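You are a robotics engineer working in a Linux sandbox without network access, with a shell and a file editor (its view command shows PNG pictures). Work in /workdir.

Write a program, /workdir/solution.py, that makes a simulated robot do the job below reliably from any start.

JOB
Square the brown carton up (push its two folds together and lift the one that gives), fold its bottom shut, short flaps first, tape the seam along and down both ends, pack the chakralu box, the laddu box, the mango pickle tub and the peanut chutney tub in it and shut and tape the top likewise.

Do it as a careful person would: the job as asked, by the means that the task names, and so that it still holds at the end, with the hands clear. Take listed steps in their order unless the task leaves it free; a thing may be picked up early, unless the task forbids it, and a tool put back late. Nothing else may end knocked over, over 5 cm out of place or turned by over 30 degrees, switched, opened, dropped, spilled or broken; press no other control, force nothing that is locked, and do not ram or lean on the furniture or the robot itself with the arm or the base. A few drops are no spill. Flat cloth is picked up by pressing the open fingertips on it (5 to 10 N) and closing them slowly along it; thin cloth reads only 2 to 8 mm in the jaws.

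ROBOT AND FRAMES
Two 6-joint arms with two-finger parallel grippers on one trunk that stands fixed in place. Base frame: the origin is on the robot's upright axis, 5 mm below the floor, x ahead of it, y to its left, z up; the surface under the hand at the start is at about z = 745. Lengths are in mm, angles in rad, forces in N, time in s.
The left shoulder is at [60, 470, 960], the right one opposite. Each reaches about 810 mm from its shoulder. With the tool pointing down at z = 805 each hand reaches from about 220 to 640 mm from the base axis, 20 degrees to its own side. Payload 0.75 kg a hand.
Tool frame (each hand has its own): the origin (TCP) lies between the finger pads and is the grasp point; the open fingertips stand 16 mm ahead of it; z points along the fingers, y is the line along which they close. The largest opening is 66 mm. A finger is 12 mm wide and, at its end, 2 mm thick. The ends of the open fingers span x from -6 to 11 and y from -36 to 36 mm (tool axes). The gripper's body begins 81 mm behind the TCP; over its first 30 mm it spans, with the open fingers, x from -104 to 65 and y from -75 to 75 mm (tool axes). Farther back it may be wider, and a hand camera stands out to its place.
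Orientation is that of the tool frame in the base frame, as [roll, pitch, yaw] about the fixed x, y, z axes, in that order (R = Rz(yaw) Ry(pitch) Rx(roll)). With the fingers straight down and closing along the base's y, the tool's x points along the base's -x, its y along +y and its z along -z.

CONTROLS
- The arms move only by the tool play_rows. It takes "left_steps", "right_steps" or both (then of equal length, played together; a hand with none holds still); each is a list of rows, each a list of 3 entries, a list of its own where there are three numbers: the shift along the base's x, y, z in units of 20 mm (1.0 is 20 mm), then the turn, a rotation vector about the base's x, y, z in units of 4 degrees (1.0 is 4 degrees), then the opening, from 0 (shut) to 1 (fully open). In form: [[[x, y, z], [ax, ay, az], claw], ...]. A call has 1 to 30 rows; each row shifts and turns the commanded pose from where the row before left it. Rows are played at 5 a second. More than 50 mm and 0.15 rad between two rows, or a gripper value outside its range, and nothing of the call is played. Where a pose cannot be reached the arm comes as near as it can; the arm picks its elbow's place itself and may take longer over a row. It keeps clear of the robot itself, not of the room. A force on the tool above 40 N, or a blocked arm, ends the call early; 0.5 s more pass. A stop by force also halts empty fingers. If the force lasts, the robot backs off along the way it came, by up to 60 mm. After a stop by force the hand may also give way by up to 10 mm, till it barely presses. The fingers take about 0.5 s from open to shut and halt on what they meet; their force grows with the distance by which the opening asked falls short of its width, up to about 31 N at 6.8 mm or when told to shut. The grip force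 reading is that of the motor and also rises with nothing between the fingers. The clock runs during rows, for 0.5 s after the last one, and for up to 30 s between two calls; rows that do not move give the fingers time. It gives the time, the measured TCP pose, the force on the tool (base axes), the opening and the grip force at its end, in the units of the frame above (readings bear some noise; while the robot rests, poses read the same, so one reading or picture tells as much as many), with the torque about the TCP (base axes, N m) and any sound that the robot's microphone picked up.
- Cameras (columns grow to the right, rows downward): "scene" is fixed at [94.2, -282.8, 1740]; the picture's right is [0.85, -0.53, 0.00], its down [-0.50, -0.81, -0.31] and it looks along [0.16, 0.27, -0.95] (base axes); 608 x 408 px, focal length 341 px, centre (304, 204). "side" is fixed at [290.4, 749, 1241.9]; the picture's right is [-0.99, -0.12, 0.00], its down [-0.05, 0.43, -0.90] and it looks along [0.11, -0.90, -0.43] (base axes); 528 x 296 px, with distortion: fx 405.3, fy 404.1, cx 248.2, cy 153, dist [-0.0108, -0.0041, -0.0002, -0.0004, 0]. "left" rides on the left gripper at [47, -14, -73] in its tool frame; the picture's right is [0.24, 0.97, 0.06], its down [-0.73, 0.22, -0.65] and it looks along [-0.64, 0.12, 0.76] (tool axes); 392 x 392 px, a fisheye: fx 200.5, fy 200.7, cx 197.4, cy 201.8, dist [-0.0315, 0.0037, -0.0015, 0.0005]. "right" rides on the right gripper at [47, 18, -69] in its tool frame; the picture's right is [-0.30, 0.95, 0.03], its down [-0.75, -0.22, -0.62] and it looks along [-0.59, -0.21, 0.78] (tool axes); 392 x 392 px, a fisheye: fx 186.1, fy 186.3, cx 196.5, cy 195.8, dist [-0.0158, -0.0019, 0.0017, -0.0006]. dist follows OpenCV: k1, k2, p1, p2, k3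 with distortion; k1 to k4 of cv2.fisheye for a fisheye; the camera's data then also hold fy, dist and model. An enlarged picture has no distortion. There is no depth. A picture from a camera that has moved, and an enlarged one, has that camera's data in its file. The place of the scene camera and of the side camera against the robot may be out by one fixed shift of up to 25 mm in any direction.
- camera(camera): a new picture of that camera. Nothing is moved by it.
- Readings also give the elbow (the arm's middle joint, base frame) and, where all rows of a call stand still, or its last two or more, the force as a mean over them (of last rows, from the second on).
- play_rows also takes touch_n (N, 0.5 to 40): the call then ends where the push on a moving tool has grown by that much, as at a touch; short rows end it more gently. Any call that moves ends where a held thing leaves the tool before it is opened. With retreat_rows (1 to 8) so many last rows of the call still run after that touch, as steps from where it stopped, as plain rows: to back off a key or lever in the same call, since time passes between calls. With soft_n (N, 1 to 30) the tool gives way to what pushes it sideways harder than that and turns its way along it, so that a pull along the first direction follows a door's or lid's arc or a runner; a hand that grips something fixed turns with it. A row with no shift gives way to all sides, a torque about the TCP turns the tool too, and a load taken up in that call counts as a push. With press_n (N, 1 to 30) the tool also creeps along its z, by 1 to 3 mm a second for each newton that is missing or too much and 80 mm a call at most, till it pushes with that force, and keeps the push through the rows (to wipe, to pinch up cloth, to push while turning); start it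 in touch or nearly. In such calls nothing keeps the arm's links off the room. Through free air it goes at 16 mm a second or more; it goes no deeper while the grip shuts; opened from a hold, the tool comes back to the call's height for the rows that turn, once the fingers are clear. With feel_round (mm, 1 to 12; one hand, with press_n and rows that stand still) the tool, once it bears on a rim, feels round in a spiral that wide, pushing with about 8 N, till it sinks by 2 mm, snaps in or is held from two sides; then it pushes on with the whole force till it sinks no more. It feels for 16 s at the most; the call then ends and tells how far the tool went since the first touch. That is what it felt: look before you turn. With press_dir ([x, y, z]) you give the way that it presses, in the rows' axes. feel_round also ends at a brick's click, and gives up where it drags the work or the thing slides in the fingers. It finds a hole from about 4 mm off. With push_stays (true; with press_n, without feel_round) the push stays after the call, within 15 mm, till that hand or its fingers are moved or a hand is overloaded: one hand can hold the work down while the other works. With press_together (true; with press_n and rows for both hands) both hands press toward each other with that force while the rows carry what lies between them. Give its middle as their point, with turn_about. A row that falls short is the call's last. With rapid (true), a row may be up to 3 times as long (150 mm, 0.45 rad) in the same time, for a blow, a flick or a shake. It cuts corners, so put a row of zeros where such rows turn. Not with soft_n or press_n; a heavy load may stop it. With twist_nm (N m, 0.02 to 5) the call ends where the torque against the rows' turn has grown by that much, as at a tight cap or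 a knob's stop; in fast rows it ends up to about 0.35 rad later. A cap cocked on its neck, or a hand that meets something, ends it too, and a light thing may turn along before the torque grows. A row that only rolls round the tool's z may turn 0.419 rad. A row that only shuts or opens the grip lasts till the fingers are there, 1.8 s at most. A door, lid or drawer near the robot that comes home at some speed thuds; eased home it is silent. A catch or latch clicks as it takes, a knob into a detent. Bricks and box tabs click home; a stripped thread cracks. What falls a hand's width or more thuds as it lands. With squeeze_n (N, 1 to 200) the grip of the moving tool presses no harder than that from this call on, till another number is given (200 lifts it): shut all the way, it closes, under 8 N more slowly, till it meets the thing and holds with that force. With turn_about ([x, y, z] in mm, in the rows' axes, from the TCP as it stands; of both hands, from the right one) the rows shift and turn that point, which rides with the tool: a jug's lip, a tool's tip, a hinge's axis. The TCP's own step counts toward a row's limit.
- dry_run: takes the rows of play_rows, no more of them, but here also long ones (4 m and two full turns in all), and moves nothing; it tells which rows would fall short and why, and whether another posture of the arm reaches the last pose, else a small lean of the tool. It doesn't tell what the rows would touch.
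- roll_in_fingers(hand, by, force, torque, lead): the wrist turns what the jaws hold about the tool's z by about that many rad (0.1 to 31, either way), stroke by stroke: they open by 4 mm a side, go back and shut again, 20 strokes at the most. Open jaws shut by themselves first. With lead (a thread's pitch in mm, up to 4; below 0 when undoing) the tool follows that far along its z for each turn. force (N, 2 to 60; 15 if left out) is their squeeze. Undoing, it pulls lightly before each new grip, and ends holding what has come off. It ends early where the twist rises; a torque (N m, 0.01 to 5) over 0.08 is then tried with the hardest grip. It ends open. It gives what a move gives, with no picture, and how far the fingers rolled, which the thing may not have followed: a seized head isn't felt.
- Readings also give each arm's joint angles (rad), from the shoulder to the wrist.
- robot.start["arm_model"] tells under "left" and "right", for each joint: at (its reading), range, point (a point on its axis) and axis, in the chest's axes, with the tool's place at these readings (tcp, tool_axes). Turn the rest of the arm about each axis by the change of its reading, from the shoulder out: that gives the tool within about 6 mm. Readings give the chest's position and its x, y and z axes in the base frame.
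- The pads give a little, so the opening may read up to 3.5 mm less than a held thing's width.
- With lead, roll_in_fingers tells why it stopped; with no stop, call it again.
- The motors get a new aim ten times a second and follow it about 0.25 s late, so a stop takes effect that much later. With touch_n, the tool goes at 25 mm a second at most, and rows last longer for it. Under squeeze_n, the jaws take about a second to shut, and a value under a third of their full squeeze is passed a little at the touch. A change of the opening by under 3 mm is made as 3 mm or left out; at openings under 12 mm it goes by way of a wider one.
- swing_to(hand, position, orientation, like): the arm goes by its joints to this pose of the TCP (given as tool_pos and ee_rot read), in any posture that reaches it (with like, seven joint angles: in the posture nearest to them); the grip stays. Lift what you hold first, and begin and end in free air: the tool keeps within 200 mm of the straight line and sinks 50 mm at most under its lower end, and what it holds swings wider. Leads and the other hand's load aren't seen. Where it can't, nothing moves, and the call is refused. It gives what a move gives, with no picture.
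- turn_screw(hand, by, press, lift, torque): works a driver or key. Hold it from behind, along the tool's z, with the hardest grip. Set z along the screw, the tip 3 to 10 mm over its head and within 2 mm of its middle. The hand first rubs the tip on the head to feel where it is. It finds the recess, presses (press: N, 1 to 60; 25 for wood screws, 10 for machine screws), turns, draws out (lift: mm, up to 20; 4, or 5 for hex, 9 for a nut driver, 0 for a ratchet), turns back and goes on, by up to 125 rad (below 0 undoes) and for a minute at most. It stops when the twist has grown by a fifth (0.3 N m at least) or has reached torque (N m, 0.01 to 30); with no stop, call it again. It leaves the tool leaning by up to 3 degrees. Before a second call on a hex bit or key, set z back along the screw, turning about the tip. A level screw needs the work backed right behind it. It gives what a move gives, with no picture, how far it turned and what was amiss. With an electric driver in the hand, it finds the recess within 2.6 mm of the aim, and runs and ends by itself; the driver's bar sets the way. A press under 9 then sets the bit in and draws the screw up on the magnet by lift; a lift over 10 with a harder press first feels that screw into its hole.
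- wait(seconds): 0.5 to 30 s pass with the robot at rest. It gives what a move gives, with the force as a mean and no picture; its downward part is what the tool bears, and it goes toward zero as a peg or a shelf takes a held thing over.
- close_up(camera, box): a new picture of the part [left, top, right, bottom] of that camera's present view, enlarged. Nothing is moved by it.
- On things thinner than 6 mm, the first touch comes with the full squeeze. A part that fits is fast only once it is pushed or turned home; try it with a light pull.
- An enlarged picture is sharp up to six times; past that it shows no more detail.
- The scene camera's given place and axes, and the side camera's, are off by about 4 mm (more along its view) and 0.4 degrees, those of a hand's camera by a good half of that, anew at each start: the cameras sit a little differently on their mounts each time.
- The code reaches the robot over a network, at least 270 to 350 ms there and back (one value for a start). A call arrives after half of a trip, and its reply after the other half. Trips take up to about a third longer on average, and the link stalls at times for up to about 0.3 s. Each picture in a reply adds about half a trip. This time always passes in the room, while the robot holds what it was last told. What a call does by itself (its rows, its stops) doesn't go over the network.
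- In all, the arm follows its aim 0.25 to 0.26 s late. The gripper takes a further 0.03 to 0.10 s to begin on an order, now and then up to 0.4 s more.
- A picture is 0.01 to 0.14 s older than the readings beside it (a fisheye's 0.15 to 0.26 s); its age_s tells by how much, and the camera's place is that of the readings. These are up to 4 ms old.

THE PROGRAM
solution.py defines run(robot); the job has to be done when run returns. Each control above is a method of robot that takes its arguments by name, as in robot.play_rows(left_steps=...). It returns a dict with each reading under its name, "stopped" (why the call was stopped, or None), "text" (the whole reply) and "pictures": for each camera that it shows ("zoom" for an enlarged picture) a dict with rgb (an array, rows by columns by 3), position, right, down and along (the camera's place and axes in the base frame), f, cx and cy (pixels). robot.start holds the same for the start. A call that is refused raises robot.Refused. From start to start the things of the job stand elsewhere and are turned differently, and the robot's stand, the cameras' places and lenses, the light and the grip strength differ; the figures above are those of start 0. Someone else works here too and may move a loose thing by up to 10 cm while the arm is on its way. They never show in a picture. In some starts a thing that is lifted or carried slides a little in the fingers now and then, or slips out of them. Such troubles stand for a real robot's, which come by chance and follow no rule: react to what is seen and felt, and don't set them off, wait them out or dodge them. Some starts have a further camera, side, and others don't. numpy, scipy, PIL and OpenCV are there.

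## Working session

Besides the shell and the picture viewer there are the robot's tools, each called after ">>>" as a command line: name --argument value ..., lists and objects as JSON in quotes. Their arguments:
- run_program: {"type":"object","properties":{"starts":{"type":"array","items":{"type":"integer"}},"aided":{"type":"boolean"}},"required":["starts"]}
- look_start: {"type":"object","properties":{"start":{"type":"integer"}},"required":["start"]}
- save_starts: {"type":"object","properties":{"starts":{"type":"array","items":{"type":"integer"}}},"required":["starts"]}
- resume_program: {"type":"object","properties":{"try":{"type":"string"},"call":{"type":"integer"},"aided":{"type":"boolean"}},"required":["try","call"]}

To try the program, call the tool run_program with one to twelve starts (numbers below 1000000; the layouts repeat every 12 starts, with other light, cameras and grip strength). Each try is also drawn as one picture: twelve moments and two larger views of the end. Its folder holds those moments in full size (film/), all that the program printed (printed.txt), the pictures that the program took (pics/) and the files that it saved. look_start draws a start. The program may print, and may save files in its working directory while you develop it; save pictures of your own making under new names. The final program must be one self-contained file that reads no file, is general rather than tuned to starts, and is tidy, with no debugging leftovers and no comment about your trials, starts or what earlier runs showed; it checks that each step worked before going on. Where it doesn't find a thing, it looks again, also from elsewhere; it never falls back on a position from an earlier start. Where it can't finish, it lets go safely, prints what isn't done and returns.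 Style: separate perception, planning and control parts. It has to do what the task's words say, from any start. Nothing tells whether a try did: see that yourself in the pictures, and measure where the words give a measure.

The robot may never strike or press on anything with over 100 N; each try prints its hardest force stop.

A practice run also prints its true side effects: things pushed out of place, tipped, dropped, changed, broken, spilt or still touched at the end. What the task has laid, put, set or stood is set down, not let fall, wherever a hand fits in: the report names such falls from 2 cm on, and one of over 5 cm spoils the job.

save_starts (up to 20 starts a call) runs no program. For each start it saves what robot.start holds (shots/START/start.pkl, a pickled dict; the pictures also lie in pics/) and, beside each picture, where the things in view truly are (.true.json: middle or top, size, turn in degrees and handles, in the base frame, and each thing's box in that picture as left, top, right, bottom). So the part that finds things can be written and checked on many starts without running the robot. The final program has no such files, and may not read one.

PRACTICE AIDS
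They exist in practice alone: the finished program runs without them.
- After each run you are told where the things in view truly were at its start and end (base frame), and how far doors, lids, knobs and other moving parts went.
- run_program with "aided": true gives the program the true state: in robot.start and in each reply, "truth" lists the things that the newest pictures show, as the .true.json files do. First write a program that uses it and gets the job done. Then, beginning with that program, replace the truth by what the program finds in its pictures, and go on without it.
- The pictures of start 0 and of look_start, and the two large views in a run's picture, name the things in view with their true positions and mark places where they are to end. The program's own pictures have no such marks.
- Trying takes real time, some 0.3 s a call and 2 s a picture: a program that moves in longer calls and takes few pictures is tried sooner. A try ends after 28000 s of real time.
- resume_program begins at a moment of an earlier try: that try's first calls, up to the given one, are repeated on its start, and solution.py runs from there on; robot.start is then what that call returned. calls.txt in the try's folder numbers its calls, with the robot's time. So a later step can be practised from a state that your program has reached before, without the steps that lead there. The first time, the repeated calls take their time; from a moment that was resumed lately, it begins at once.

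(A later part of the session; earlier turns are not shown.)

>>> run_program --starts '[84,85,86,87,88,89,90,91,92,93,94,95]'

```text
start 84: the program ran to its end; ended at 2097 s after 756 calls; force stops 0; side effects: none; picture: runs/105_start84/film.png
truly, at the start (base frame, mm): brown carton middle [362.0, -12.0, 747.0], turned -93.0 degrees; chakralu box middle [543.0, 200.0, 763.0], turned 178.0 degrees; brown carton inside top [317.0, -10.0, 824.0], turned -93.0 degrees; laddu box middle [318.0, 220.0, 762.0], turned -150.0 degrees; mango pickle tub middle [238.0, -368.0, 765.0], turned -81.0 degrees; peanut chutney tub middle [361.0, -332.0, 765.0], turned -88.0 degrees; brown carton left wall middle [363.0, 23.0, 753.0], turned to 2.0 degrees (shut 90.0, open 0.0); brown carton left bottom flap middle [279.0, 27.0, 753.0], turned to 0.0 degrees (shut 90.0, open 0.0); brown carton front bottom flap middle [273.0, -8.0, 747.0], turned to 0.0 degrees (shut 90.0, open 0.0); brown carton left top flap middle [448.0, 19.0, 753.0], turned to 0.0 degrees (shut 90.0, open 0.0); brown carton front top flap middle [451.0, -16.0, 747.0], turned to 0.0 degrees (shut 90.0, open 0.0); brown carton back wall middle [355.0, -162.0, 756.0], turned to 178.0 degrees (shut 90.0, open 0.0); brown carton back top flap middle [443.0, -166.0, 756.0], turned to 0.0 degrees (shut 90.0, open 0.0); brown carton back bottom flap middle [266.0, -157.0, 756.0], turned to 0.0 degrees (shut 90.0, open 0.0); red tape gun middle [429.0, -516.0, 774.0], turned -39.0 degrees
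truly, at the end (base frame, mm): brown carton middle [470.0, -131.0, 797.0], turned -52.0 degrees; chakralu box middle [480.0, -216.0, 770.0], turned -143.0 degrees; brown carton inside top [409.0, -178.0, 753.0], turned -52.0 degrees; laddu box middle [399.0, -106.0, 769.0], turned -141.0 degrees; mango pickle tub middle [435.0, -157.0, 768.0], turned 164.0 degrees; peanut chutney tub middle [380.0, -200.0, 768.0], turned 98.0 degrees; red tape gun middle [435.0, -515.0, 774.0], turned -40.0 degrees; brown carton back wall middle [349.0, -226.0, 797.0], turned to 90.1 degrees (shut 90.0, open 0.0); brown carton back top flap middle [379.0, -202.0, 848.0], turned to 90.2 degrees (shut 90.0, open 0.0); brown carton right top flap middle [454.0, -236.0, 844.0], turned to 90.0 degrees (shut 90.0, open 0.0); brown carton right wall middle [478.0, -267.0, 797.0], turned to 89.9 degrees (shut 90.0, open 0.0)
truly, parts that move: brown carton left wall turns from 90 (shut) to 0 (open) degrees: 2 at the start, 2 to 135 on the way, 89.9 at the end; brown carton left bottom flap turns from 90 (shut) to 0 (open) degrees: 0 at the start, 0 to 126.8 on the way, 89.7 at the end; brown carton front bottom flap turns from 90 (shut) to 0 (open) degrees: 0 at the start, -1.1 to 90.3 on the way, 90 at the end; brown carton left top flap turns from 90 (shut) to 0 (open) degrees: 0 at the start, 0 to 121.2 on the way, 90 at the end; brown carton front top flap turns from 90 (shut) to 0 (open) degrees: 0 at the start, -1.2 to 90.4 on the way, 90.3 at the end; brown carton back wall turns from 90 (shut) to 0 (open) degrees: 178 at the start, 45 to 178 on the way, 90.1 at the end; brown carton back top flap turns from 90 (shut) to 0 (open) degrees: 0 at the start, -0.5 to 90.3 on the way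, 90.2 at the end; brown carton back bottom flap turns from 90 (shut) to 0 (open) degrees: 0 at the start, 0 to 90.7 on the way, 90 at the end
The carton is packed and taped.

start 85: the program ran to its end; ended at 2176 s after 805 calls; force stops 0; side effects: none; picture: runs/105_start85/film.png
truly, at the start (base frame, mm): brown carton middle [414.0, 66.0, 738.0], turned -104.0 degrees; chakralu box middle [590.0, 280.0, 756.0], turned -1.0 degrees; brown carton inside top [370.0, 77.0, 815.0], turned -104.0 degrees; laddu box middle [387.0, 285.0, 755.0], turned 2.0 degrees; mango pickle tub middle [445.0, -371.0, 756.0], turned -57.0 degrees; peanut chutney tub middle [375.0, -293.0, 756.0], turned -87.0 degrees; brown carton back wall middle [378.0, -79.0, 747.0], turned to 178.0 degrees (shut 90.0, open 0.0); brown carton back bottom flap middle [292.0, -58.0, 747.0], turned to 0.0 degrees (shut 90.0, open 0.0); brown carton left bottom flap middle [339.0, 120.0, 744.0], turned to 0.0 degrees (shut 90.0, open 0.0); brown carton back top flap middle [465.0, -100.0, 747.0], turned to 0.0 degrees (shut 90.0, open 0.0); brown carton front bottom flap middle [327.0, 87.0, 738.0], turned to 0.0 degrees (shut 90.0, open 0.0); brown carton left wall middle [422.0, 101.0, 744.0], turned to 2.0 degrees (shut 90.0, open 0.0); brown carton left top flap middle [505.0, 81.0, 744.0], turned to 0.0 degrees (shut 90.0, open 0.0); brown carton front top flap middle [500.0, 45.0, 738.0], turned to 0.0 degrees (shut 90.0, open 0.0)
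truly, at the end (base frame, mm): brown carton middle [468.0, -134.0, 788.0], turned -52.0 degrees; chakralu box middle [475.0, -220.0, 763.0], turned 38.0 degrees; brown carton inside top [408.0, -181.0, 744.0], turned -52.0 degrees; laddu box middle [386.0, -101.0, 762.0], turned 36.0 degrees; mango pickle tub middle [436.0, -153.0, 759.0], turned -51.0 degrees; peanut chutney tub middle [377.0, -201.0, 759.0], turned 101.0 degrees; brown carton back wall middle [347.0, -229.0, 788.0], turned to 90.4 degrees (shut 90.0, open 0.0); brown carton back top flap middle [378.0, -205.0, 839.0], turned to 90.2 degrees (shut 90.0, open 0.0); brown carton right top flap middle [453.0, -240.0, 835.0], turned to 90.0 degrees (shut 90.0, open 0.0); brown carton right wall middle [476.0, -270.0, 788.0], turned to 89.6 degrees (shut 90.0, open 0.0)
truly, parts that move: brown carton back wall turns from 90 (shut) to 0 (open) degrees: 178 at the start, 45 to 178 on the way, 90.4 at the end; brown carton back bottom flap turns from 90 (shut) to 0 (open) degrees: 0 at the start, -0.8 to 90.4 on the way, 90 at the end; brown carton left bottom flap turns from 90 (shut) to 0 (open) degrees: 0 at the start, 0 to 125 on the way, 89.7 at the end; brown carton back top flap turns from 90 (shut) to 0 (open) degrees: 0 at the start, -0.2 to 90.3 on the way, 90.2 at the end; brown carton front bottom flap turns from 90 (shut) to 0 (open) degrees: 0 at the start, -1.3 to 90.3 on the way, 90 at the end; brown carton left wall turns from 90 (shut) to 0 (open) degrees: 2 at the start, 2 to 135 on the way, 89.6 at the end; brown carton left top flap turns from 90 (shut) to 0 (open) degrees: 0 at the start, -1.5 to 123.5 on the way, 90 at the end; brown carton front top flap turns from 90 (shut) to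 0 (open) degrees: 0 at the start, -1.1 to 90.6 on the way, 90.3 at the end
The carton is packed and taped.

start 86: the program ran to its end; ended at 2155 s after 752 calls; force stops 0; side effects: none; picture: runs/105_start86/film.png
truly, at the start (base frame, mm): brown carton middle [437.0, 61.0, 743.0], turned -82.0 degrees; chakralu box middle [386.0, 256.0, 759.0], turned -31.0 degrees; brown carton inside top [393.0, 54.0, 819.0], turned -82.0 degrees; laddu box middle [482.0, 213.0, 758.0], turned 0.0 degrees; mango pickle tub middle [313.0, -324.0, 760.0], turned -91.0 degrees; peanut chutney tub middle [239.0, -401.0, 760.0], turned -112.0 degrees; brown carton back bottom flap middle [371.0, -101.0, 752.0], turned to 0.0 degrees (shut 90.0, open 0.0); brown carton back wall middle [459.0, -88.0, 752.0], turned to 178.0 degrees (shut 90.0, open 0.0); brown carton left wall middle [432.0, 95.0, 749.0], turned to 2.0 degrees (shut 90.0, open 0.0); brown carton left top flap middle [516.0, 108.0, 749.0], turned to 0.0 degrees (shut 90.0, open 0.0); brown carton left bottom flap middle [348.0, 83.0, 749.0], turned to 0.0 degrees (shut 90.0, open 0.0); brown carton right top flap middle [548.0, -110.0, 745.0], turned to -0.0 degrees (shut 90.0, open 0.0); brown carton back top flap middle [547.0, -75.0, 752.0], turned to 0.0 degrees (shut 90.0, open 0.0); brown carton front top flap middle [525.0, 73.0, 743.0], turned to 0.0 degrees (shut 90.0, open 0.0); brown carton front bottom flap middle [349.0, 48.0, 743.0], turned to 0.0 degrees (shut 90.0, open 0.0); red tape gun middle [419.0, -451.0, 770.0], turned 74.0 degrees
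truly, at the end (base frame, mm): brown carton middle [477.0, -131.0, 793.0], turned -52.0 degrees; chakralu box middle [487.0, -213.0, 766.0], turned 38.0 degrees; brown carton inside top [417.0, -178.0, 749.0], turned -52.0 degrees; laddu box middle [404.0, -105.0, 765.0], turned -141.0 degrees; mango pickle tub middle [444.0, -152.0, 764.0], turned -117.0 degrees; peanut chutney tub middle [387.0, -197.0, 764.0], turned -45.0 degrees; red tape gun middle [423.0, -448.0, 770.0], turned 73.0 degrees; brown carton back wall middle [356.0, -225.0, 793.0], turned to 89.7 degrees (shut 90.0, open 0.0); brown carton back top flap middle [386.0, -201.0, 844.0], turned to 90.2 degrees (shut 90.0, open 0.0); brown carton right top flap middle [462.0, -236.0, 840.0], turned to 90.0 degrees (shut 90.0, open 0.0)
truly, parts that move: brown carton back bottom flap turns from 90 (shut) to 0 (open) degrees: 0 at the start, 0 to 90.6 on the way, 90 at the end; brown carton back wall turns from 90 (shut) to 0 (open) degrees: 178 at the start, 45 to 178 on the way, 89.7 at the end; brown carton left wall turns from 90 (shut) to 0 (open) degrees: 2 at the start, 2 to 135 on the way, 90.3 at the end; brown carton left top flap turns from 90 (shut) to 0 (open) degrees: 0 at the start, -1.5 to 124.3 on the way, 90 at the end; brown carton left bottom flap turns from 90 (shut) to 0 (open) degrees: 0 at the start, 0 to 126.5 on the way, 89.7 at the end; brown carton right top flap turns from 90 (shut) to 0 (open) degrees: -0 at the start, -0.2 to 130.3 on the way, 90 at the end; brown carton back top flap turns from 90 (shut) to 0 (open) degrees: 0 at the start, -1 to 90.3 on the way, 90.2 at the end; brown carton front top flap turns from 90 (shut) to 0 (open) degrees: 0 at the start, -1.1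 to 90.6 on the way, 90.3 at the end
The carton is packed and taped.

start 87: the program ran to its end; ended at 2289 s after 842 calls; force stops 0; side effects: none; picture: runs/105_start87/film.png
truly, at the start (base frame, mm): brown carton middle [403.0, -88.0, 738.0], turned -111.0 degrees; chakralu box middle [324.0, 263.0, 754.0], turned -19.0 degrees; brown carton inside top [361.0, -72.0, 815.0], turned -111.0 degrees; laddu box middle [302.0, -395.0, 753.0], turned -170.0 degrees; mango pickle tub middle [228.0, -347.0, 755.0], turned -100.0 degrees; peanut chutney tub middle [530.0, 184.0, 755.0], turned -77.0 degrees; brown carton left bottom flap middle [336.0, -25.0, 744.0], turned to 0.0 degrees (shut 90.0, open 0.0); brown carton left wall middle [415.0, -55.0, 744.0], turned to 2.0 degrees (shut 90.0, open 0.0); brown carton front bottom flap middle [320.0, -56.0, 738.0], turned to 0.0 degrees (shut 90.0, open 0.0); brown carton back wall middle [349.0, -228.0, 747.0], turned to 178.0 degrees (shut 90.0, open 0.0); brown carton back bottom flap middle [266.0, -196.0, 747.0], turned to 0.0 degrees (shut 90.0, open 0.0); brown carton back top flap middle [432.0, -260.0, 747.0], turned to 0.0 degrees (shut 90.0, open 0.0); brown carton left top flap middle [495.0, -86.0, 744.0], turned to 0.0 degrees (shut 90.0, open 0.0); brown carton front top flap middle [486.0, -120.0, 738.0], turned to 0.0 degrees (shut 90.0, open 0.0); red tape gun middle [537.0, -444.0, 765.0], turned 44.0 degrees; carton leaflet middle [722.0, -110.0, 869.0], turned -89.0 degrees
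truly, at the end (base frame, mm): brown carton middle [468.0, -130.0, 789.0], turned -52.0 degrees; chakralu box middle [480.0, -214.0, 762.0], turned 38.0 degrees; brown carton inside top [407.0, -178.0, 744.0], turned -52.0 degrees; laddu box middle [392.0, -99.0, 761.0], turned -141.0 degrees; mango pickle tub middle [435.0, -151.0, 759.0], turned 146.0 degrees; peanut chutney tub middle [384.0, -203.0, 759.0], turned 105.0 degrees; brown carton back wall middle [347.0, -225.0, 789.0], turned to 90.0 degrees (shut 90.0, open 0.0); brown carton back top flap middle [377.0, -201.0, 839.0], turned to 90.2 degrees (shut 90.0, open 0.0); brown carton right top flap middle [453.0, -235.0, 835.0], turned to 90.0 degrees (shut 90.0, open 0.0)
truly, parts that move: brown carton left bottom flap turns from 90 (shut) to 0 (open) degrees: 0 at the start, 0 to 128.6 on the way, 89.7 at the end; brown carton left wall turns from 90 (shut) to 0 (open) degrees: 2 at the start, 2 to 135 on the way, 90 at the end; brown carton front bottom flap turns from 90 (shut) to 0 (open) degrees: 0 at the start, -1.2 to 90.3 on the way, 90 at the end; brown carton back wall turns from 90 (shut) to 0 (open) degrees: 178 at the start, 45 to 178 on the way, 90 at the end; brown carton back bottom flap turns from 90 (shut) to 0 (open) degrees: 0 at the start, 0 to 90.6 on the way, 90 at the end; brown carton back top flap turns from 90 (shut) to 0 (open) degrees: 0 at the start, -1.4 to 90.3 on the way, 90.2 at the end; brown carton left top flap turns from 90 (shut) to 0 (open) degrees: 0 at the start, -1.3 to 124.3 on the way, 90 at the end; brown carton front top flap turns from 90 (shut) to 0 (open) degrees: 0 at the start, -1.8 to 90.5 on the way, 90.3 at the end
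The carton is packed and taped.

start 88: the program ran to its end; ended at 2403 s after 848 calls; force stops 0; side effects: none; picture: runs/105_start88/film.png
truly, at the start (base frame, mm): brown carton middle [389.0, 53.0, 740.0], turned -73.0 degrees; chakralu box middle [255.0, 243.0, 757.0], turned 15.0 degrees; brown carton inside top [346.0, 40.0, 817.0], turned -73.0 degrees; laddu box middle [404.0, 298.0, 756.0], turned -2.0 degrees; mango pickle tub middle [225.0, -286.0, 758.0], turned -56.0 degrees; peanut chutney tub middle [243.0, -365.0, 758.0], turned -86.0 degrees; brown carton back wall middle [433.0, -90.0, 749.0], turned to 178.0 degrees (shut 90.0, open 0.0); brown carton back bottom flap middle [348.0, -116.0, 749.0], turned to 0.0 degrees (shut 90.0, open 0.0); brown carton back top flap middle [518.0, -64.0, 749.0], turned to 0.0 degrees (shut 90.0, open 0.0); brown carton front bottom flap middle [304.0, 27.0, 740.0], turned to 0.0 degrees (shut 90.0, open 0.0); brown carton left bottom flap middle [297.0, 62.0, 747.0], turned to 0.0 degrees (shut 90.0, open 0.0); brown carton left wall middle [379.0, 87.0, 747.0], turned to 2.0 degrees (shut 90.0, open 0.0); brown carton front top flap middle [474.0, 79.0, 740.0], turned to 0.0 degrees (shut 90.0, open 0.0); brown carton left top flap middle [460.0, 112.0, 747.0], turned to 0.0 degrees (shut 90.0, open 0.0); red tape gun middle [542.0, -364.0, 767.0], turned -30.0 degrees; carton leaflet middle [726.0, 27.0, 871.0], turned -88.0 degrees
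truly, at the end (base frame, mm): brown carton middle [490.0, -73.0, 791.0], turned -58.0 degrees; chakralu box middle [490.0, -159.0, 765.0], turned 33.0 degrees; brown carton inside top [425.0, -114.0, 746.0], turned -58.0 degrees; laddu box middle [418.0, -40.0, 764.0], turned -146.0 degrees; mango pickle tub middle [458.0, -92.0, 761.0], turned -176.0 degrees; peanut chutney tub middle [395.0, -131.0, 761.0], turned -27.0 degrees
truly, parts that move: brown carton back wall turns from 90 (shut) to 0 (open) degrees: 178 at the start, 45 to 178 on the way, 90 at the end; brown carton back bottom flap turns from 90 (shut) to 0 (open) degrees: 0 at the start, 0 to 90.5 on the way, 90 at the end; brown carton back top flap turns from 90 (shut) to 0 (open) degrees: 0 at the start, -1.2 to 90.3 on the way, 90.2 at the end; brown carton front bottom flap turns from 90 (shut) to 0 (open) degrees: 0 at the start, -0.6 to 90.3 on the way, 90 at the end; brown carton left bottom flap turns from 90 (shut) to 0 (open) degrees: 0 at the start, 0 to 124.1 on the way, 89.7 at the end; brown carton left wall turns from 90 (shut) to 0 (open) degrees: 2 at the start, 2 to 135 on the way, 90 at the end; brown carton front top flap turns from 90 (shut) to 0 (open) degrees: 0 at the start, -0.6 to 90.5 on the way, 90.3 at the end; brown carton left top flap turns from 90 (shut) to 0 (open) degrees: 0 at the start, -0.8 to 124.3 on the way, 90 at the end
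The carton is packed and taped.

start 89: the program ran to its end; ended at 848 s after 349 calls; force stops 0; side effects: none; picture: runs/105_start89/film.png
truly, at the start (base frame, mm): chakralu box middle [428.0, 282.0, 758.0], turned -16.0 degrees; brown carton inside top [422.0, 76.0, 817.0], turned -80.0 degrees; laddu box middle [561.0, 305.0, 757.0], turned 19.0 degrees; mango pickle tub middle [372.0, -268.0, 757.0], turned -38.0 degrees; peanut chutney tub middle [465.0, -295.0, 757.0], turned -96.0 degrees; brown carton back bottom flap middle [404.0, -79.0, 749.0], turned to 0.0 degrees (shut 90.0, open 0.0); brown carton right bottom flap middle [413.0, -113.0, 742.0], turned to -0.0 degrees (shut 90.0, open 0.0); brown carton left bottom flap middle [377.0, 104.0, 746.0], turned to 0.0 degrees (shut 90.0, open 0.0); brown carton left wall middle [461.0, 118.0, 746.0], turned to 2.0 degrees (shut 90.0, open 0.0); brown carton back wall middle [491.0, -65.0, 749.0], turned to 178.0 degrees (shut 90.0, open 0.0); brown carton front bottom flap middle [379.0, 69.0, 740.0], turned to 0.0 degrees (shut 90.0, open 0.0); brown carton right wall middle [497.0, -99.0, 742.0], turned to 2.0 degrees (shut 90.0, open 0.0); brown carton left top flap middle [544.0, 132.0, 746.0], turned to 0.0 degrees (shut 90.0, open 0.0); brown carton front top flap middle [554.0, 98.0, 740.0], turned to 0.0 degrees (shut 90.0, open 0.0); brown carton back top flap middle [579.0, -50.0, 749.0], turned to 0.0 degrees (shut 90.0, open 0.0); brown carton right top flap middle [581.0, -85.0, 742.0], turned to -0.0 degrees (shut 90.0, open 0.0)
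truly, at the end (base frame, mm): brown carton middle [353.0, -168.0, 865.0], turned -56.0 degrees; chakralu box middle [430.0, 371.0, 758.0], turned -16.0 degrees; brown carton inside top [416.0, -125.0, 909.0], turned -56.0 degrees; laddu box middle [561.0, 305.0, 757.0], turned 19.0 degrees; mango pickle tub middle [371.0, -269.0, 757.0], turned -39.0 degrees; peanut chutney tub middle [465.0, -295.0, 757.0], turned -96.0 degrees; brown carton front bottom flap middle [378.0, -151.0, 938.0], turned to 53.0 degrees (shut 90.0, open 0.0)
truly, parts that move: brown carton back bottom flap turns from 90 (shut) to 0 (open) degrees: 0 at the start, 0 to 90.6 on the way, 51.9 at the end; brown carton right bottom flap turns from 90 (shut) to 0 (open) degrees: -0 at the start, -0 to 130.1 on the way, 87.4 at the end; brown carton left bottom flap turns from 90 (shut) to 0 (open) degrees: 0 at the start, 0 to 127.8 on the way, 87.5 at the end; brown carton left wall turns from 90 (shut) to 0 (open) degrees: 2 at the start, 2 to 135 on the way, 89.5 at the end; brown carton back wall turns from 90 (shut) to 0 (open) degrees: 178 at the start, 45 to 178 on the way, 90.5 at the end; brown carton front bottom flap turns from 90 (shut) to 0 (open) degrees: 0 at the start, -0.5 to 90.3 on the way, 53 at the end; brown carton right wall turns from 90 (shut) to 0 (open) degrees: 2 at the start, 2 to 135 on the way, 89.5 at the end; brown carton left top flap turns from 90 (shut) to 0 (open) degrees: 0 at the start, 0 to 0 on the way, 0 at the end
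Trying to tape the bottom: the right hand has no room or reach for clasping.
Trying to tape the bottom: the right hand has no room or reach for clasping.
Trying to tape the bottom: the right hand has no room or reach for clasping.
Trying to tape the bottom: the right hand has no room or reach for clasping.
Trying to tape the bottom: the right hand has no room or reach for clasping.
Trying to tape the bottom: the right hand has no room or reach for clasping.
Trying to tape the bottom: the right hand has no room or reach for clasping.
Trying to tape the bottom: the right hand has no room or reach for clasping.
Not done: tape the bottom; turn the carton over; pack the chakralu box; pack the laddu box; pack the mango pickle tub; pack the peanut chutney tub; fold the top's short flaps; fold the top's far flap; fold the top's near flap; tape the top; put the tape gun back.

start 90: the program ran to its end; ended at 2309 s after 837 calls; force stops 0; side effects: none; picture: runs/105_start90/film.png
truly, at the start (base frame, mm): brown carton middle [452.0, 68.0, 746.0], turned -113.0 degrees; chakralu box middle [492.0, 277.0, 765.0], turned -174.0 degrees; brown carton inside top [411.0, 85.0, 823.0], turned -113.0 degrees; laddu box middle [307.0, 266.0, 763.0], turned -167.0 degrees; mango pickle tub middle [349.0, -254.0, 764.0], turned -78.0 degrees; peanut chutney tub middle [306.0, -375.0, 764.0], turned -58.0 degrees; brown carton left bottom flap middle [388.0, 133.0, 752.0], turned to 0.0 degrees (shut 90.0, open 0.0); brown carton back wall middle [394.0, -70.0, 755.0], turned to 178.0 degrees (shut 90.0, open 0.0); brown carton front bottom flap middle [371.0, 103.0, 746.0], turned to 0.0 degrees (shut 90.0, open 0.0); brown carton back bottom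 flap middle [312.0, -35.0, 755.0], turned to 0.0 degrees (shut 90.0, open 0.0); brown carton left wall middle [466.0, 100.0, 752.0], turned to 2.0 degrees (shut 90.0, open 0.0); brown carton back top flap middle [476.0, -105.0, 755.0], turned to 0.0 degrees (shut 90.0, open 0.0); brown carton left top flap middle [544.0, 67.0, 752.0], turned to 0.0 degrees (shut 90.0, open 0.0); brown carton front top flap middle [534.0, 34.0, 746.0], turned to 0.0 degrees (shut 90.0, open 0.0); red tape gun middle [550.0, -309.0, 773.0], turned 48.0 degrees; carton leaflet middle [744.0, 56.0, 877.0], turned -94.0 degrees
truly, at the end (base frame, mm): brown carton middle [486.0, -70.0, 797.0], turned -58.0 degrees; chakralu box middle [485.0, -158.0, 772.0], turned -148.0 degrees; brown carton inside top [421.0, -111.0, 752.0], turned -58.0 degrees; laddu box middle [409.0, -33.0, 771.0], turned 33.0 degrees; mango pickle tub middle [453.0, -87.0, 767.0], turned -79.0 degrees; peanut chutney tub middle [389.0, -126.0, 767.0], turned 90.0 degrees
truly, parts that move: brown carton left bottom flap turns from 90 (shut) to 0 (open) degrees: 0 at the start, 0 to 128.3 on the way, 89.7 at the end; brown carton back wall turns from 90 (shut) to 0 (open) degrees: 178 at the start, 45 to 178 on the way, 90.1 at the end; brown carton front bottom flap turns from 90 (shut) to 0 (open) degrees: 0 at the start, -0.5 to 90.3 on the way, 90 at the end; brown carton back bottom flap turns from 90 (shut) to 0 (open) degrees: 0 at the start, 0 to 90.6 on the way, 90 at the end; brown carton left wall turns from 90 (shut) to 0 (open) degrees: 2 at the start, 2 to 135 on the way, 89.9 at the end; brown carton back top flap turns from 90 (shut) to 0 (open) degrees: 0 at the start, -0.8 to 90.3 on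 the way, 90.2 at the end; brown carton left top flap turns from 90 (shut) to 0 (open) degrees: 0 at the start, -1 to 123.3 on the way, 90 at the end; brown carton front top flap turns from 90 (shut) to 0 (open) degrees: 0 at the start, -0.2 to 90.6 on the way, 90.3 at the end
The carton is packed and taped.

start 91: the program ran to its end; ended at 2301 s after 845 calls; force stops 0; side effects: none; picture: runs/105_start91/film.png
truly, at the start (base frame, mm): chakralu box middle [352.0, 273.0, 757.0], turned 14.0 degrees; brown carton inside top [295.0, 76.0, 817.0], turned -84.0 degrees; laddu box middle [308.0, -375.0, 756.0], turned 166.0 degrees; mango pickle tub middle [483.0, 275.0, 758.0], turned -62.0 degrees; peanut chutney tub middle [468.0, -323.0, 758.0], turned -86.0 degrees; brown carton back wall middle [354.0, -69.0, 749.0], turned to 178.0 degrees (shut 90.0, open 0.0); brown carton right wall middle [358.0, -104.0, 743.0], turned to 2.0 degrees (shut 90.0, open 0.0); brown carton back bottom flap middle [266.0, -78.0, 749.0], turned to 0.0 degrees (shut 90.0, open 0.0); brown carton right bottom flap middle [273.0, -112.0, 743.0], turned to -0.0 degrees (shut 90.0, open 0.0); brown carton back top flap middle [443.0, -60.0, 749.0], turned to 0.0 degrees (shut 90.0, open 0.0); brown carton right top flap middle [442.0, -95.0, 743.0], turned to -0.0 degrees (shut 90.0, open 0.0); brown carton front bottom flap middle [251.0, 71.0, 740.0], turned to 0.0 degrees (shut 90.0, open 0.0); brown carton left wall middle [336.0, 115.0, 747.0], turned to 2.0 degrees (shut 90.0, open 0.0); brown carton front top flap middle [428.0, 89.0, 740.0], turned to 0.0 degrees (shut 90.0, open 0.0); brown carton left bottom flap middle [251.0, 107.0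, 747.0], turned to 0.0 degrees (shut 90.0, open 0.0); brown carton left top flap middle [420.0, 124.0, 747.0], turned to 0.0 degrees (shut 90.0, open 0.0)
truly, at the end (base frame, mm): brown carton middle [473.0, -129.0, 791.0], turned -52.0 degrees; chakralu box middle [483.0, -213.0, 764.0], turned -143.0 degrees; brown carton inside top [413.0, -176.0, 746.0], turned -52.0 degrees; laddu box middle [396.0, -98.0, 763.0], turned -141.0 degrees; mango pickle tub middle [442.0, -157.0, 762.0], turned 153.0 degrees; peanut chutney tub middle [385.0, -193.0, 762.0], turned -111.0 degrees; red tape gun middle [412.0, -436.0, 767.0], turned 26.0 degrees; brown carton back wall middle [352.0, -223.0, 791.0], turned to 90.0 degrees (shut 90.0, open 0.0); brown carton back top flap middle [382.0, -200.0, 841.0], turned to 90.2 degrees (shut 90.0, open 0.0); brown carton right top flap middle [458.0, -234.0, 838.0], turned to 90.0 degrees (shut 90.0, open 0.0)
truly, parts that move: brown carton back wall turns from 90 (shut) to 0 (open) degrees: 178 at the start, 45 to 178 on the way, 90 at the end; brown carton right wall turns from 90 (shut) to 0 (open) degrees: 2 at the start, 2 to 135 on the way, 90 at the end; brown carton back bottom flap turns from 90 (shut) to 0 (open) degrees: 0 at the start, 0 to 90.6 on the way, 90 at the end; brown carton right bottom flap turns from 90 (shut) to 0 (open) degrees: -0 at the start, -0 to 128.7 on the way, 89.7 at the end; brown carton back top flap turns from 90 (shut) to 0 (open) degrees: 0 at the start, -0.6 to 90.3 on the way, 90.2 at the end; brown carton right top flap turns from 90 (shut) to 0 (open) degrees: -0 at the start, -0.7 to 130.4 on the way, 90 at the end; brown carton front bottom flap turns from 90 (shut) to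 0 (open) degrees: 0 at the start, -1 to 90.3 on the way, 90 at the end; brown carton left wall turns from 90 (shut) to 0 (open) degrees: 2 at the start, 2 to 135 on the way, 90 at the end
Trying to tape the bottom: stopped in row 9 (right hand): the held thing left the tool; the commanded pose is now the measured one.
The carton is packed and taped.

start 92: the program ran to its end; ended at 2213 s after 810 calls; force stops 0; side effects: none; picture: runs/105_start92/film.png
truly, at the start (base frame, mm): chakralu box middle [411.0, 296.0, 750.0], turned -8.0 degrees; brown carton inside top [355.0, 38.0, 809.0], turned -87.0 degrees; laddu box middle [503.0, 370.0, 749.0], turned -25.0 degrees; mango pickle tub middle [329.0, -280.0, 750.0], turned -72.0 degrees; peanut chutney tub middle [448.0, -258.0, 750.0], turned -67.0 degrees; brown carton back bottom flap middle [317.0, -114.0, 742.0], turned to 0.0 degrees (shut 90.0, open 0.0); brown carton left wall middle [397.0, 75.0, 739.0], turned to 2.0 degrees (shut 90.0, open 0.0); brown carton left bottom flap middle [313.0, 71.0, 739.0], turned to 0.0 degrees (shut 90.0, open 0.0); brown carton right bottom flap middle [323.0, -148.0, 735.0], turned to -0.0 degrees (shut 90.0, open 0.0); brown carton front bottom flap middle [310.0, 36.0, 733.0], turned to 0.0 degrees (shut 90.0, open 0.0); brown carton back wall middle [406.0, -109.0, 742.0], turned to 178.0 degrees (shut 90.0, open 0.0); brown carton left top flap middle [482.0, 79.0, 739.0], turned to 0.0 degrees (shut 90.0, open 0.0); brown carton right wall middle [408.0, -145.0, 735.0], turned to 2.0 degrees (shut 90.0, open 0.0); brown carton front top flap middle [488.0, 45.0, 733.0], turned to 0.0 degrees (shut 90.0, open 0.0); brown carton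 back top flap middle [495.0, -105.0, 742.0], turned to 0.0 degrees (shut 90.0, open 0.0); brown carton right top flap middle [493.0, -140.0, 735.0], turned to -0.0 degrees (shut 90.0, open 0.0)
truly, at the end (base frame, mm): brown carton middle [482.0, -75.0, 783.0], turned -59.0 degrees; chakralu box middle [481.0, -160.0, 757.0], turned 32.0 degrees; brown carton inside top [416.0, -115.0, 739.0], turned -59.0 degrees; laddu box middle [409.0, -41.0, 756.0], turned 32.0 degrees; mango pickle tub middle [448.0, -92.0, 753.0], turned -103.0 degrees; peanut chutney tub middle [385.0, -132.0, 753.0], turned 80.0 degrees
truly, parts that move: brown carton back bottom flap turns from 90 (shut) to 0 (open) degrees: 0 at the start, 0 to 90.7 on the way, 90 at the end; brown carton left wall turns from 90 (shut) to 0 (open) degrees: 2 at the start, 2 to 135 on the way, 89.9 at the end; brown carton left bottom flap turns from 90 (shut) to 0 (open) degrees: 0 at the start, 0 to 123.8 on the way, 89.7 at the end; brown carton right bottom flap turns from 90 (shut) to 0 (open) degrees: -0 at the start, -0 to 132.2 on the way, 89.7 at the end; brown carton front bottom flap turns from 90 (shut) to 0 (open) degrees: 0 at the start, -1.2 to 90.3 on the way, 90 at the end; brown carton back wall turns from 90 (shut) to 0 (open) degrees: 178 at the start, 45 to 178 on the way, 90.1 at the end; brown carton left top flap turns from 90 (shut) to 0 (open) degrees: 0 at the start, -1 to 122.5 on the way, 90 at the end; brown carton right wall turns from 90 (shut) to 0 (open) degrees: 2 at the start, 2 to 135 on the way, 89.9 at the end
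The carton is packed and taped.

start 93: the program ran to its end; ended at 4671 s after 1841 calls; force stops 0; side effects: none; picture: runs/105_start93/film.png
truly, at the start (base frame, mm): brown carton middle [337.0, 58.0, 737.0], turned -89.0 degrees; chakralu box middle [312.0, 256.0, 755.0], turned 34.0 degrees; brown carton inside top [293.0, 57.0, 813.0], turned -89.0 degrees; laddu box middle [430.0, 250.0, 754.0], turned 27.0 degrees; mango pickle tub middle [353.0, -395.0, 754.0], turned -113.0 degrees; peanut chutney tub middle [242.0, -296.0, 754.0], turned -69.0 degrees; brown carton back wall middle [341.0, -92.0, 746.0], turned to 178.0 degrees (shut 90.0, open 0.0); brown carton back bottom flap middle [252.0, -94.0, 746.0], turned to 0.0 degrees (shut 90.0, open 0.0); brown carton back top flap middle [430.0, -90.0, 746.0], turned to 0.0 degrees (shut 90.0, open 0.0); brown carton left wall middle [336.0, 93.0, 743.0], turned to 2.0 degrees (shut 90.0, open 0.0); brown carton left bottom flap middle [252.0, 91.0, 743.0], turned to 0.0 degrees (shut 90.0, open 0.0); brown carton left top flap middle [421.0, 95.0, 743.0], turned to 0.0 degrees (shut 90.0, open 0.0); brown carton front bottom flap middle [248.0, 56.0, 737.0], turned to 0.0 degrees (shut 90.0, open 0.0); brown carton front top flap middle [426.0, 60.0, 737.0], turned to 0.0 degrees (shut 90.0, open 0.0); red tape gun middle [560.0, -366.0, 764.0], turned -45.0 degrees
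truly, at the end (base frame, mm): brown carton middle [478.0, -73.0, 787.0], turned -61.0 degrees; chakralu box middle [446.0, -188.0, 762.0], turned 32.0 degrees; brown carton inside top [411.0, -110.0, 743.0], turned -61.0 degrees; laddu box middle [405.0, -37.0, 761.0], turned -151.0 degrees; mango pickle tub middle [433.0, -113.0, 757.0], turned -122.0 degrees; peanut chutney tub middle [372.0, -137.0, 757.0], turned -40.0 degrees; brown carton back top flap middle [347.0, -154.0, 876.0], turned to 0.4 degrees (shut 90.0, open 0.0)
truly, parts that move: brown carton back wall turns from 90 (shut) to 0 (open) degrees: 178 at the start, 45 to 178 on the way, 92.6 at the end; brown carton back bottom flap turns from 90 (shut) to 0 (open) degrees: 0 at the start, 0 to 90.5 on the way, 90 at the end; brown carton back top flap turns from 90 (shut) to 0 (open) degrees: 0 at the start, -1.2 to 4.9 on the way, 0.4 at the end; brown carton left wall turns from 90 (shut) to 0 (open) degrees: 2 at the start, 2 to 135 on the way, 87.4 at the end; brown carton left bottom flap turns from 90 (shut) to 0 (open) degrees: 0 at the start, 0 to 126.2 on the way, 89.7 at the end; brown carton left top flap turns from 90 (shut) to 0 (open) degrees: 0 at the start, -1.4 to 0 on the way, -1.3 at the end; brown carton front bottom flap turns from 90 (shut) to 0 (open) degrees: 0 at the start, -0.6 to 90.3 on the way, 90 at the end; brown carton front top flap turns from 90 (shut) to 0 (open) degrees: 0 at the start, -1.5 to 2.1 on the way, 0.5 at the end
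Trying to tape the bottom: the tape does not run all the way.
Trying to pack the peanut chutney tub: stopped in row 11 (right hand): the held thing left the tool; the commanded pose is now the measured one.
Trying to pack the peanut chutney tub: the peanut chutney tub lies outside the carton.
Trying to pack the peanut chutney tub: the left hand has no room or reach for shifting.
Trying to fold the top's short flaps: the carton could not be brought to its place.
Trying to fold the top's short flaps: the carton could not be brought to its place.
Trying to fold the top's short flaps: the carton could not be brought to its place.
Trying to fold the top's short flaps: the carton could not be brought to its place.
Trying to fold the top's short flaps: the carton could not be brought to its place.
Trying to fold the top's short flaps: the carton could not be brought to its place.
Trying to fold the top's short flaps: the carton could not be brought to its place.
Trying to fold the top's short flaps: the carton could not be brought to its place.
Not done: fold the top's short flaps; fold the top's far flap; fold the top's near flap; tape the top; put the tape gun back.

start 94: the program ran to its end; ended at 2114 s after 752 calls; force stops 0; side effects: none; picture: runs/105_start94/film.png
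truly, at the start (base frame, mm): brown carton middle [431.0, -4.0, 739.0], turned -82.0 degrees; chakralu box middle [413.0, 253.0, 756.0], turned 13.0 degrees; brown carton inside top [387.0, -11.0, 816.0], turned -82.0 degrees; laddu box middle [531.0, 275.0, 755.0], turned 45.0 degrees; mango pickle tub middle [351.0, -387.0, 757.0], turned -74.0 degrees; peanut chutney tub middle [430.0, -307.0, 757.0], turned -84.0 degrees; brown carton back bottom flap middle [365.0, -165.0, 748.0], turned to 0.0 degrees (shut 90.0, open 0.0); brown carton right bottom flap middle [374.0, -200.0, 742.0], turned to -0.0 degrees (shut 90.0, open 0.0); brown carton left wall middle [426.0, 31.0, 746.0], turned to 2.0 degrees (shut 90.0, open 0.0); brown carton left bottom flap middle [342.0, 18.0, 746.0], turned to 0.0 degrees (shut 90.0, open 0.0); brown carton back wall middle [453.0, -152.0, 748.0], turned to 178.0 degrees (shut 90.0, open 0.0); brown carton front bottom flap middle [343.0, -17.0, 739.0], turned to 0.0 degrees (shut 90.0, open 0.0); brown carton left top flap middle [510.0, 43.0, 746.0], turned to 0.0 degrees (shut 90.0, open 0.0); brown carton front top flap middle [519.0, 9.0, 739.0], turned to 0.0 degrees (shut 90.0, open 0.0); brown carton back top flap middle [541.0, -139.0, 748.0], turned to 0.0 degrees (shut 90.0, open 0.0); brown carton right top flap middle [542.0, -175.0, 742.0], turned to -0.0 degrees (shut 90.0, open 0.0)
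truly, at the end (base frame, mm): brown carton middle [478.0, -130.0, 790.0], turned -52.0 degrees; chakralu box middle [486.0, -214.0, 763.0], turned -144.0 degrees; brown carton inside top [417.0, -177.0, 745.0], turned -52.0 degrees; laddu box middle [404.0, -105.0, 762.0], turned 40.0 degrees; mango pickle tub middle [446.0, -150.0, 760.0], turned -96.0 degrees; peanut chutney tub middle [387.0, -197.0, 760.0], turned 102.0 degrees; brown carton back wall middle [357.0, -225.0, 790.0], turned to 90.0 degrees (shut 90.0, open 0.0); brown carton back top flap middle [387.0, -201.0, 840.0], turned to 90.2 degrees (shut 90.0, open 0.0); brown carton right top flap middle [463.0, -235.0, 836.0], turned to 90.0 degrees (shut 90.0, open 0.0)
truly, parts that move: brown carton back bottom flap turns from 90 (shut) to 0 (open) degrees: 0 at the start, 0 to 90.7 on the way, 90 at the end; brown carton right bottom flap turns from 90 (shut) to 0 (open) degrees: -0 at the start, -0 to 134.3 on the way, 89.7 at the end; brown carton left wall turns from 90 (shut) to 0 (open) degrees: 2 at the start, 2 to 135 on the way, 90 at the end; brown carton left bottom flap turns from 90 (shut) to 0 (open) degrees: 0 at the start, 0 to 128.4 on the way, 89.7 at the end; brown carton back wall turns from 90 (shut) to 0 (open) degrees: 178 at the start, 45 to 178 on the way, 90 at the end; brown carton front bottom flap turns from 90 (shut) to 0 (open) degrees: 0 at the start, -0.7 to 90.3 on the way, 90 at the end; brown carton left top flap turns from 90 (shut) to 0 (open) degrees: 0 at the start, -1.5 to 130.3 on the way, 90 at the end; brown carton front top flap turns from 90 (shut) to 0 (open) degrees: 0 at the start, -1.2 to 90.7 on the way, 90.3 at the end
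The carton is packed and taped.

start 95: the program ran to its end; ended at 2200 s after 831 calls; force stops 0; side effects: none; picture: runs/105_start95/film.png
truly, at the start (base frame, mm): chakralu box middle [569.0, 262.0, 762.0], turned -157.0 degrees; brown carton inside top [402.0, 43.0, 820.0], turned -79.0 degrees; laddu box middle [435.0, 315.0, 760.0], turned -155.0 degrees; mango pickle tub middle [531.0, -264.0, 761.0], turned -56.0 degrees; peanut chutney tub middle [350.0, -313.0, 761.0], turned -83.0 degrees; brown carton left bottom flap middle [356.0, 70.0, 750.0], turned to 0.0 degrees (shut 90.0, open 0.0); brown carton left wall middle [440.0, 85.0, 750.0], turned to 2.0 degrees (shut 90.0, open 0.0); brown carton front bottom flap middle [359.0, 35.0, 744.0], turned to 0.0 degrees (shut 90.0, open 0.0); brown carton left top flap middle [523.0, 101.0, 750.0], turned to 0.0 degrees (shut 90.0, open 0.0); brown carton back bottom flap middle [386.0, -113.0, 753.0], turned to 0.0 degrees (shut 90.0, open 0.0); brown carton front top flap middle [533.0, 67.0, 744.0], turned to 0.0 degrees (shut 90.0, open 0.0); brown carton right bottom flap middle [396.0, -147.0, 746.0], turned to -0.0 degrees (shut 90.0, open 0.0); brown carton back wall middle [474.0, -96.0, 753.0], turned to 178.0 degrees (shut 90.0, open 0.0); brown carton right wall middle [480.0, -131.0, 746.0], turned to 2.0 degrees (shut 90.0, open 0.0); brown carton back top flap middle [561.0, -80.0, 753.0], turned to 0.0 degrees (shut 90.0, open 0.0); brown carton right top flap middle [563.0, -115.0, 746.0], turned to -0.0 degrees (shut 90.0, open 0.0)
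truly, at the end (base frame, mm): brown carton middle [480.0, -72.0, 794.0], turned -58.0 degrees; chakralu box middle [481.0, -161.0, 769.0], turned -147.0 degrees; brown carton inside top [415.0, -113.0, 750.0], turned -58.0 degrees; laddu box middle [407.0, -38.0, 768.0], turned 32.0 degrees; mango pickle tub middle [448.0, -91.0, 765.0], turned -57.0 degrees; peanut chutney tub middle [384.0, -132.0, 765.0], turned 66.0 degrees; red tape gun middle [483.0, -434.0, 771.0], turned -4.0 degrees
truly, parts that move: brown carton left bottom flap turns from 90 (shut) to 0 (open) degrees: 0 at the start, 0 to 128.7 on the way, 89.7 at the end; brown carton left wall turns from 90 (shut) to 0 (open) degrees: 2 at the start, 2 to 135 on the way, 89.9 at the end; brown carton front bottom flap turns from 90 (shut) to 0 (open) degrees: 0 at the start, -0.8 to 90.3 on the way, 90 at the end; brown carton left top flap turns from 90 (shut) to 0 (open) degrees: 0 at the start, -0.1 to 125.6 on the way, 90 at the end; brown carton back bottom flap turns from 90 (shut) to 0 (open) degrees: 0 at the start, 0 to 90.7 on the way, 90 at the end; brown carton front top flap turns from 90 (shut) to 0 (open) degrees: 0 at the start, -0.9 to 90.6 on the way, 90.3 at the end; brown carton right bottom flap turns from 90 (shut) to 0 (open) degrees: -0 at the start, -0 to 130.7 on the way, 89.7 at the end; brown carton back wall turns from 90 (shut) to 0 (open) degrees: 178 at the start, 45 to 178 on the way, 90.1 at the end
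The carton is packed and taped.
```

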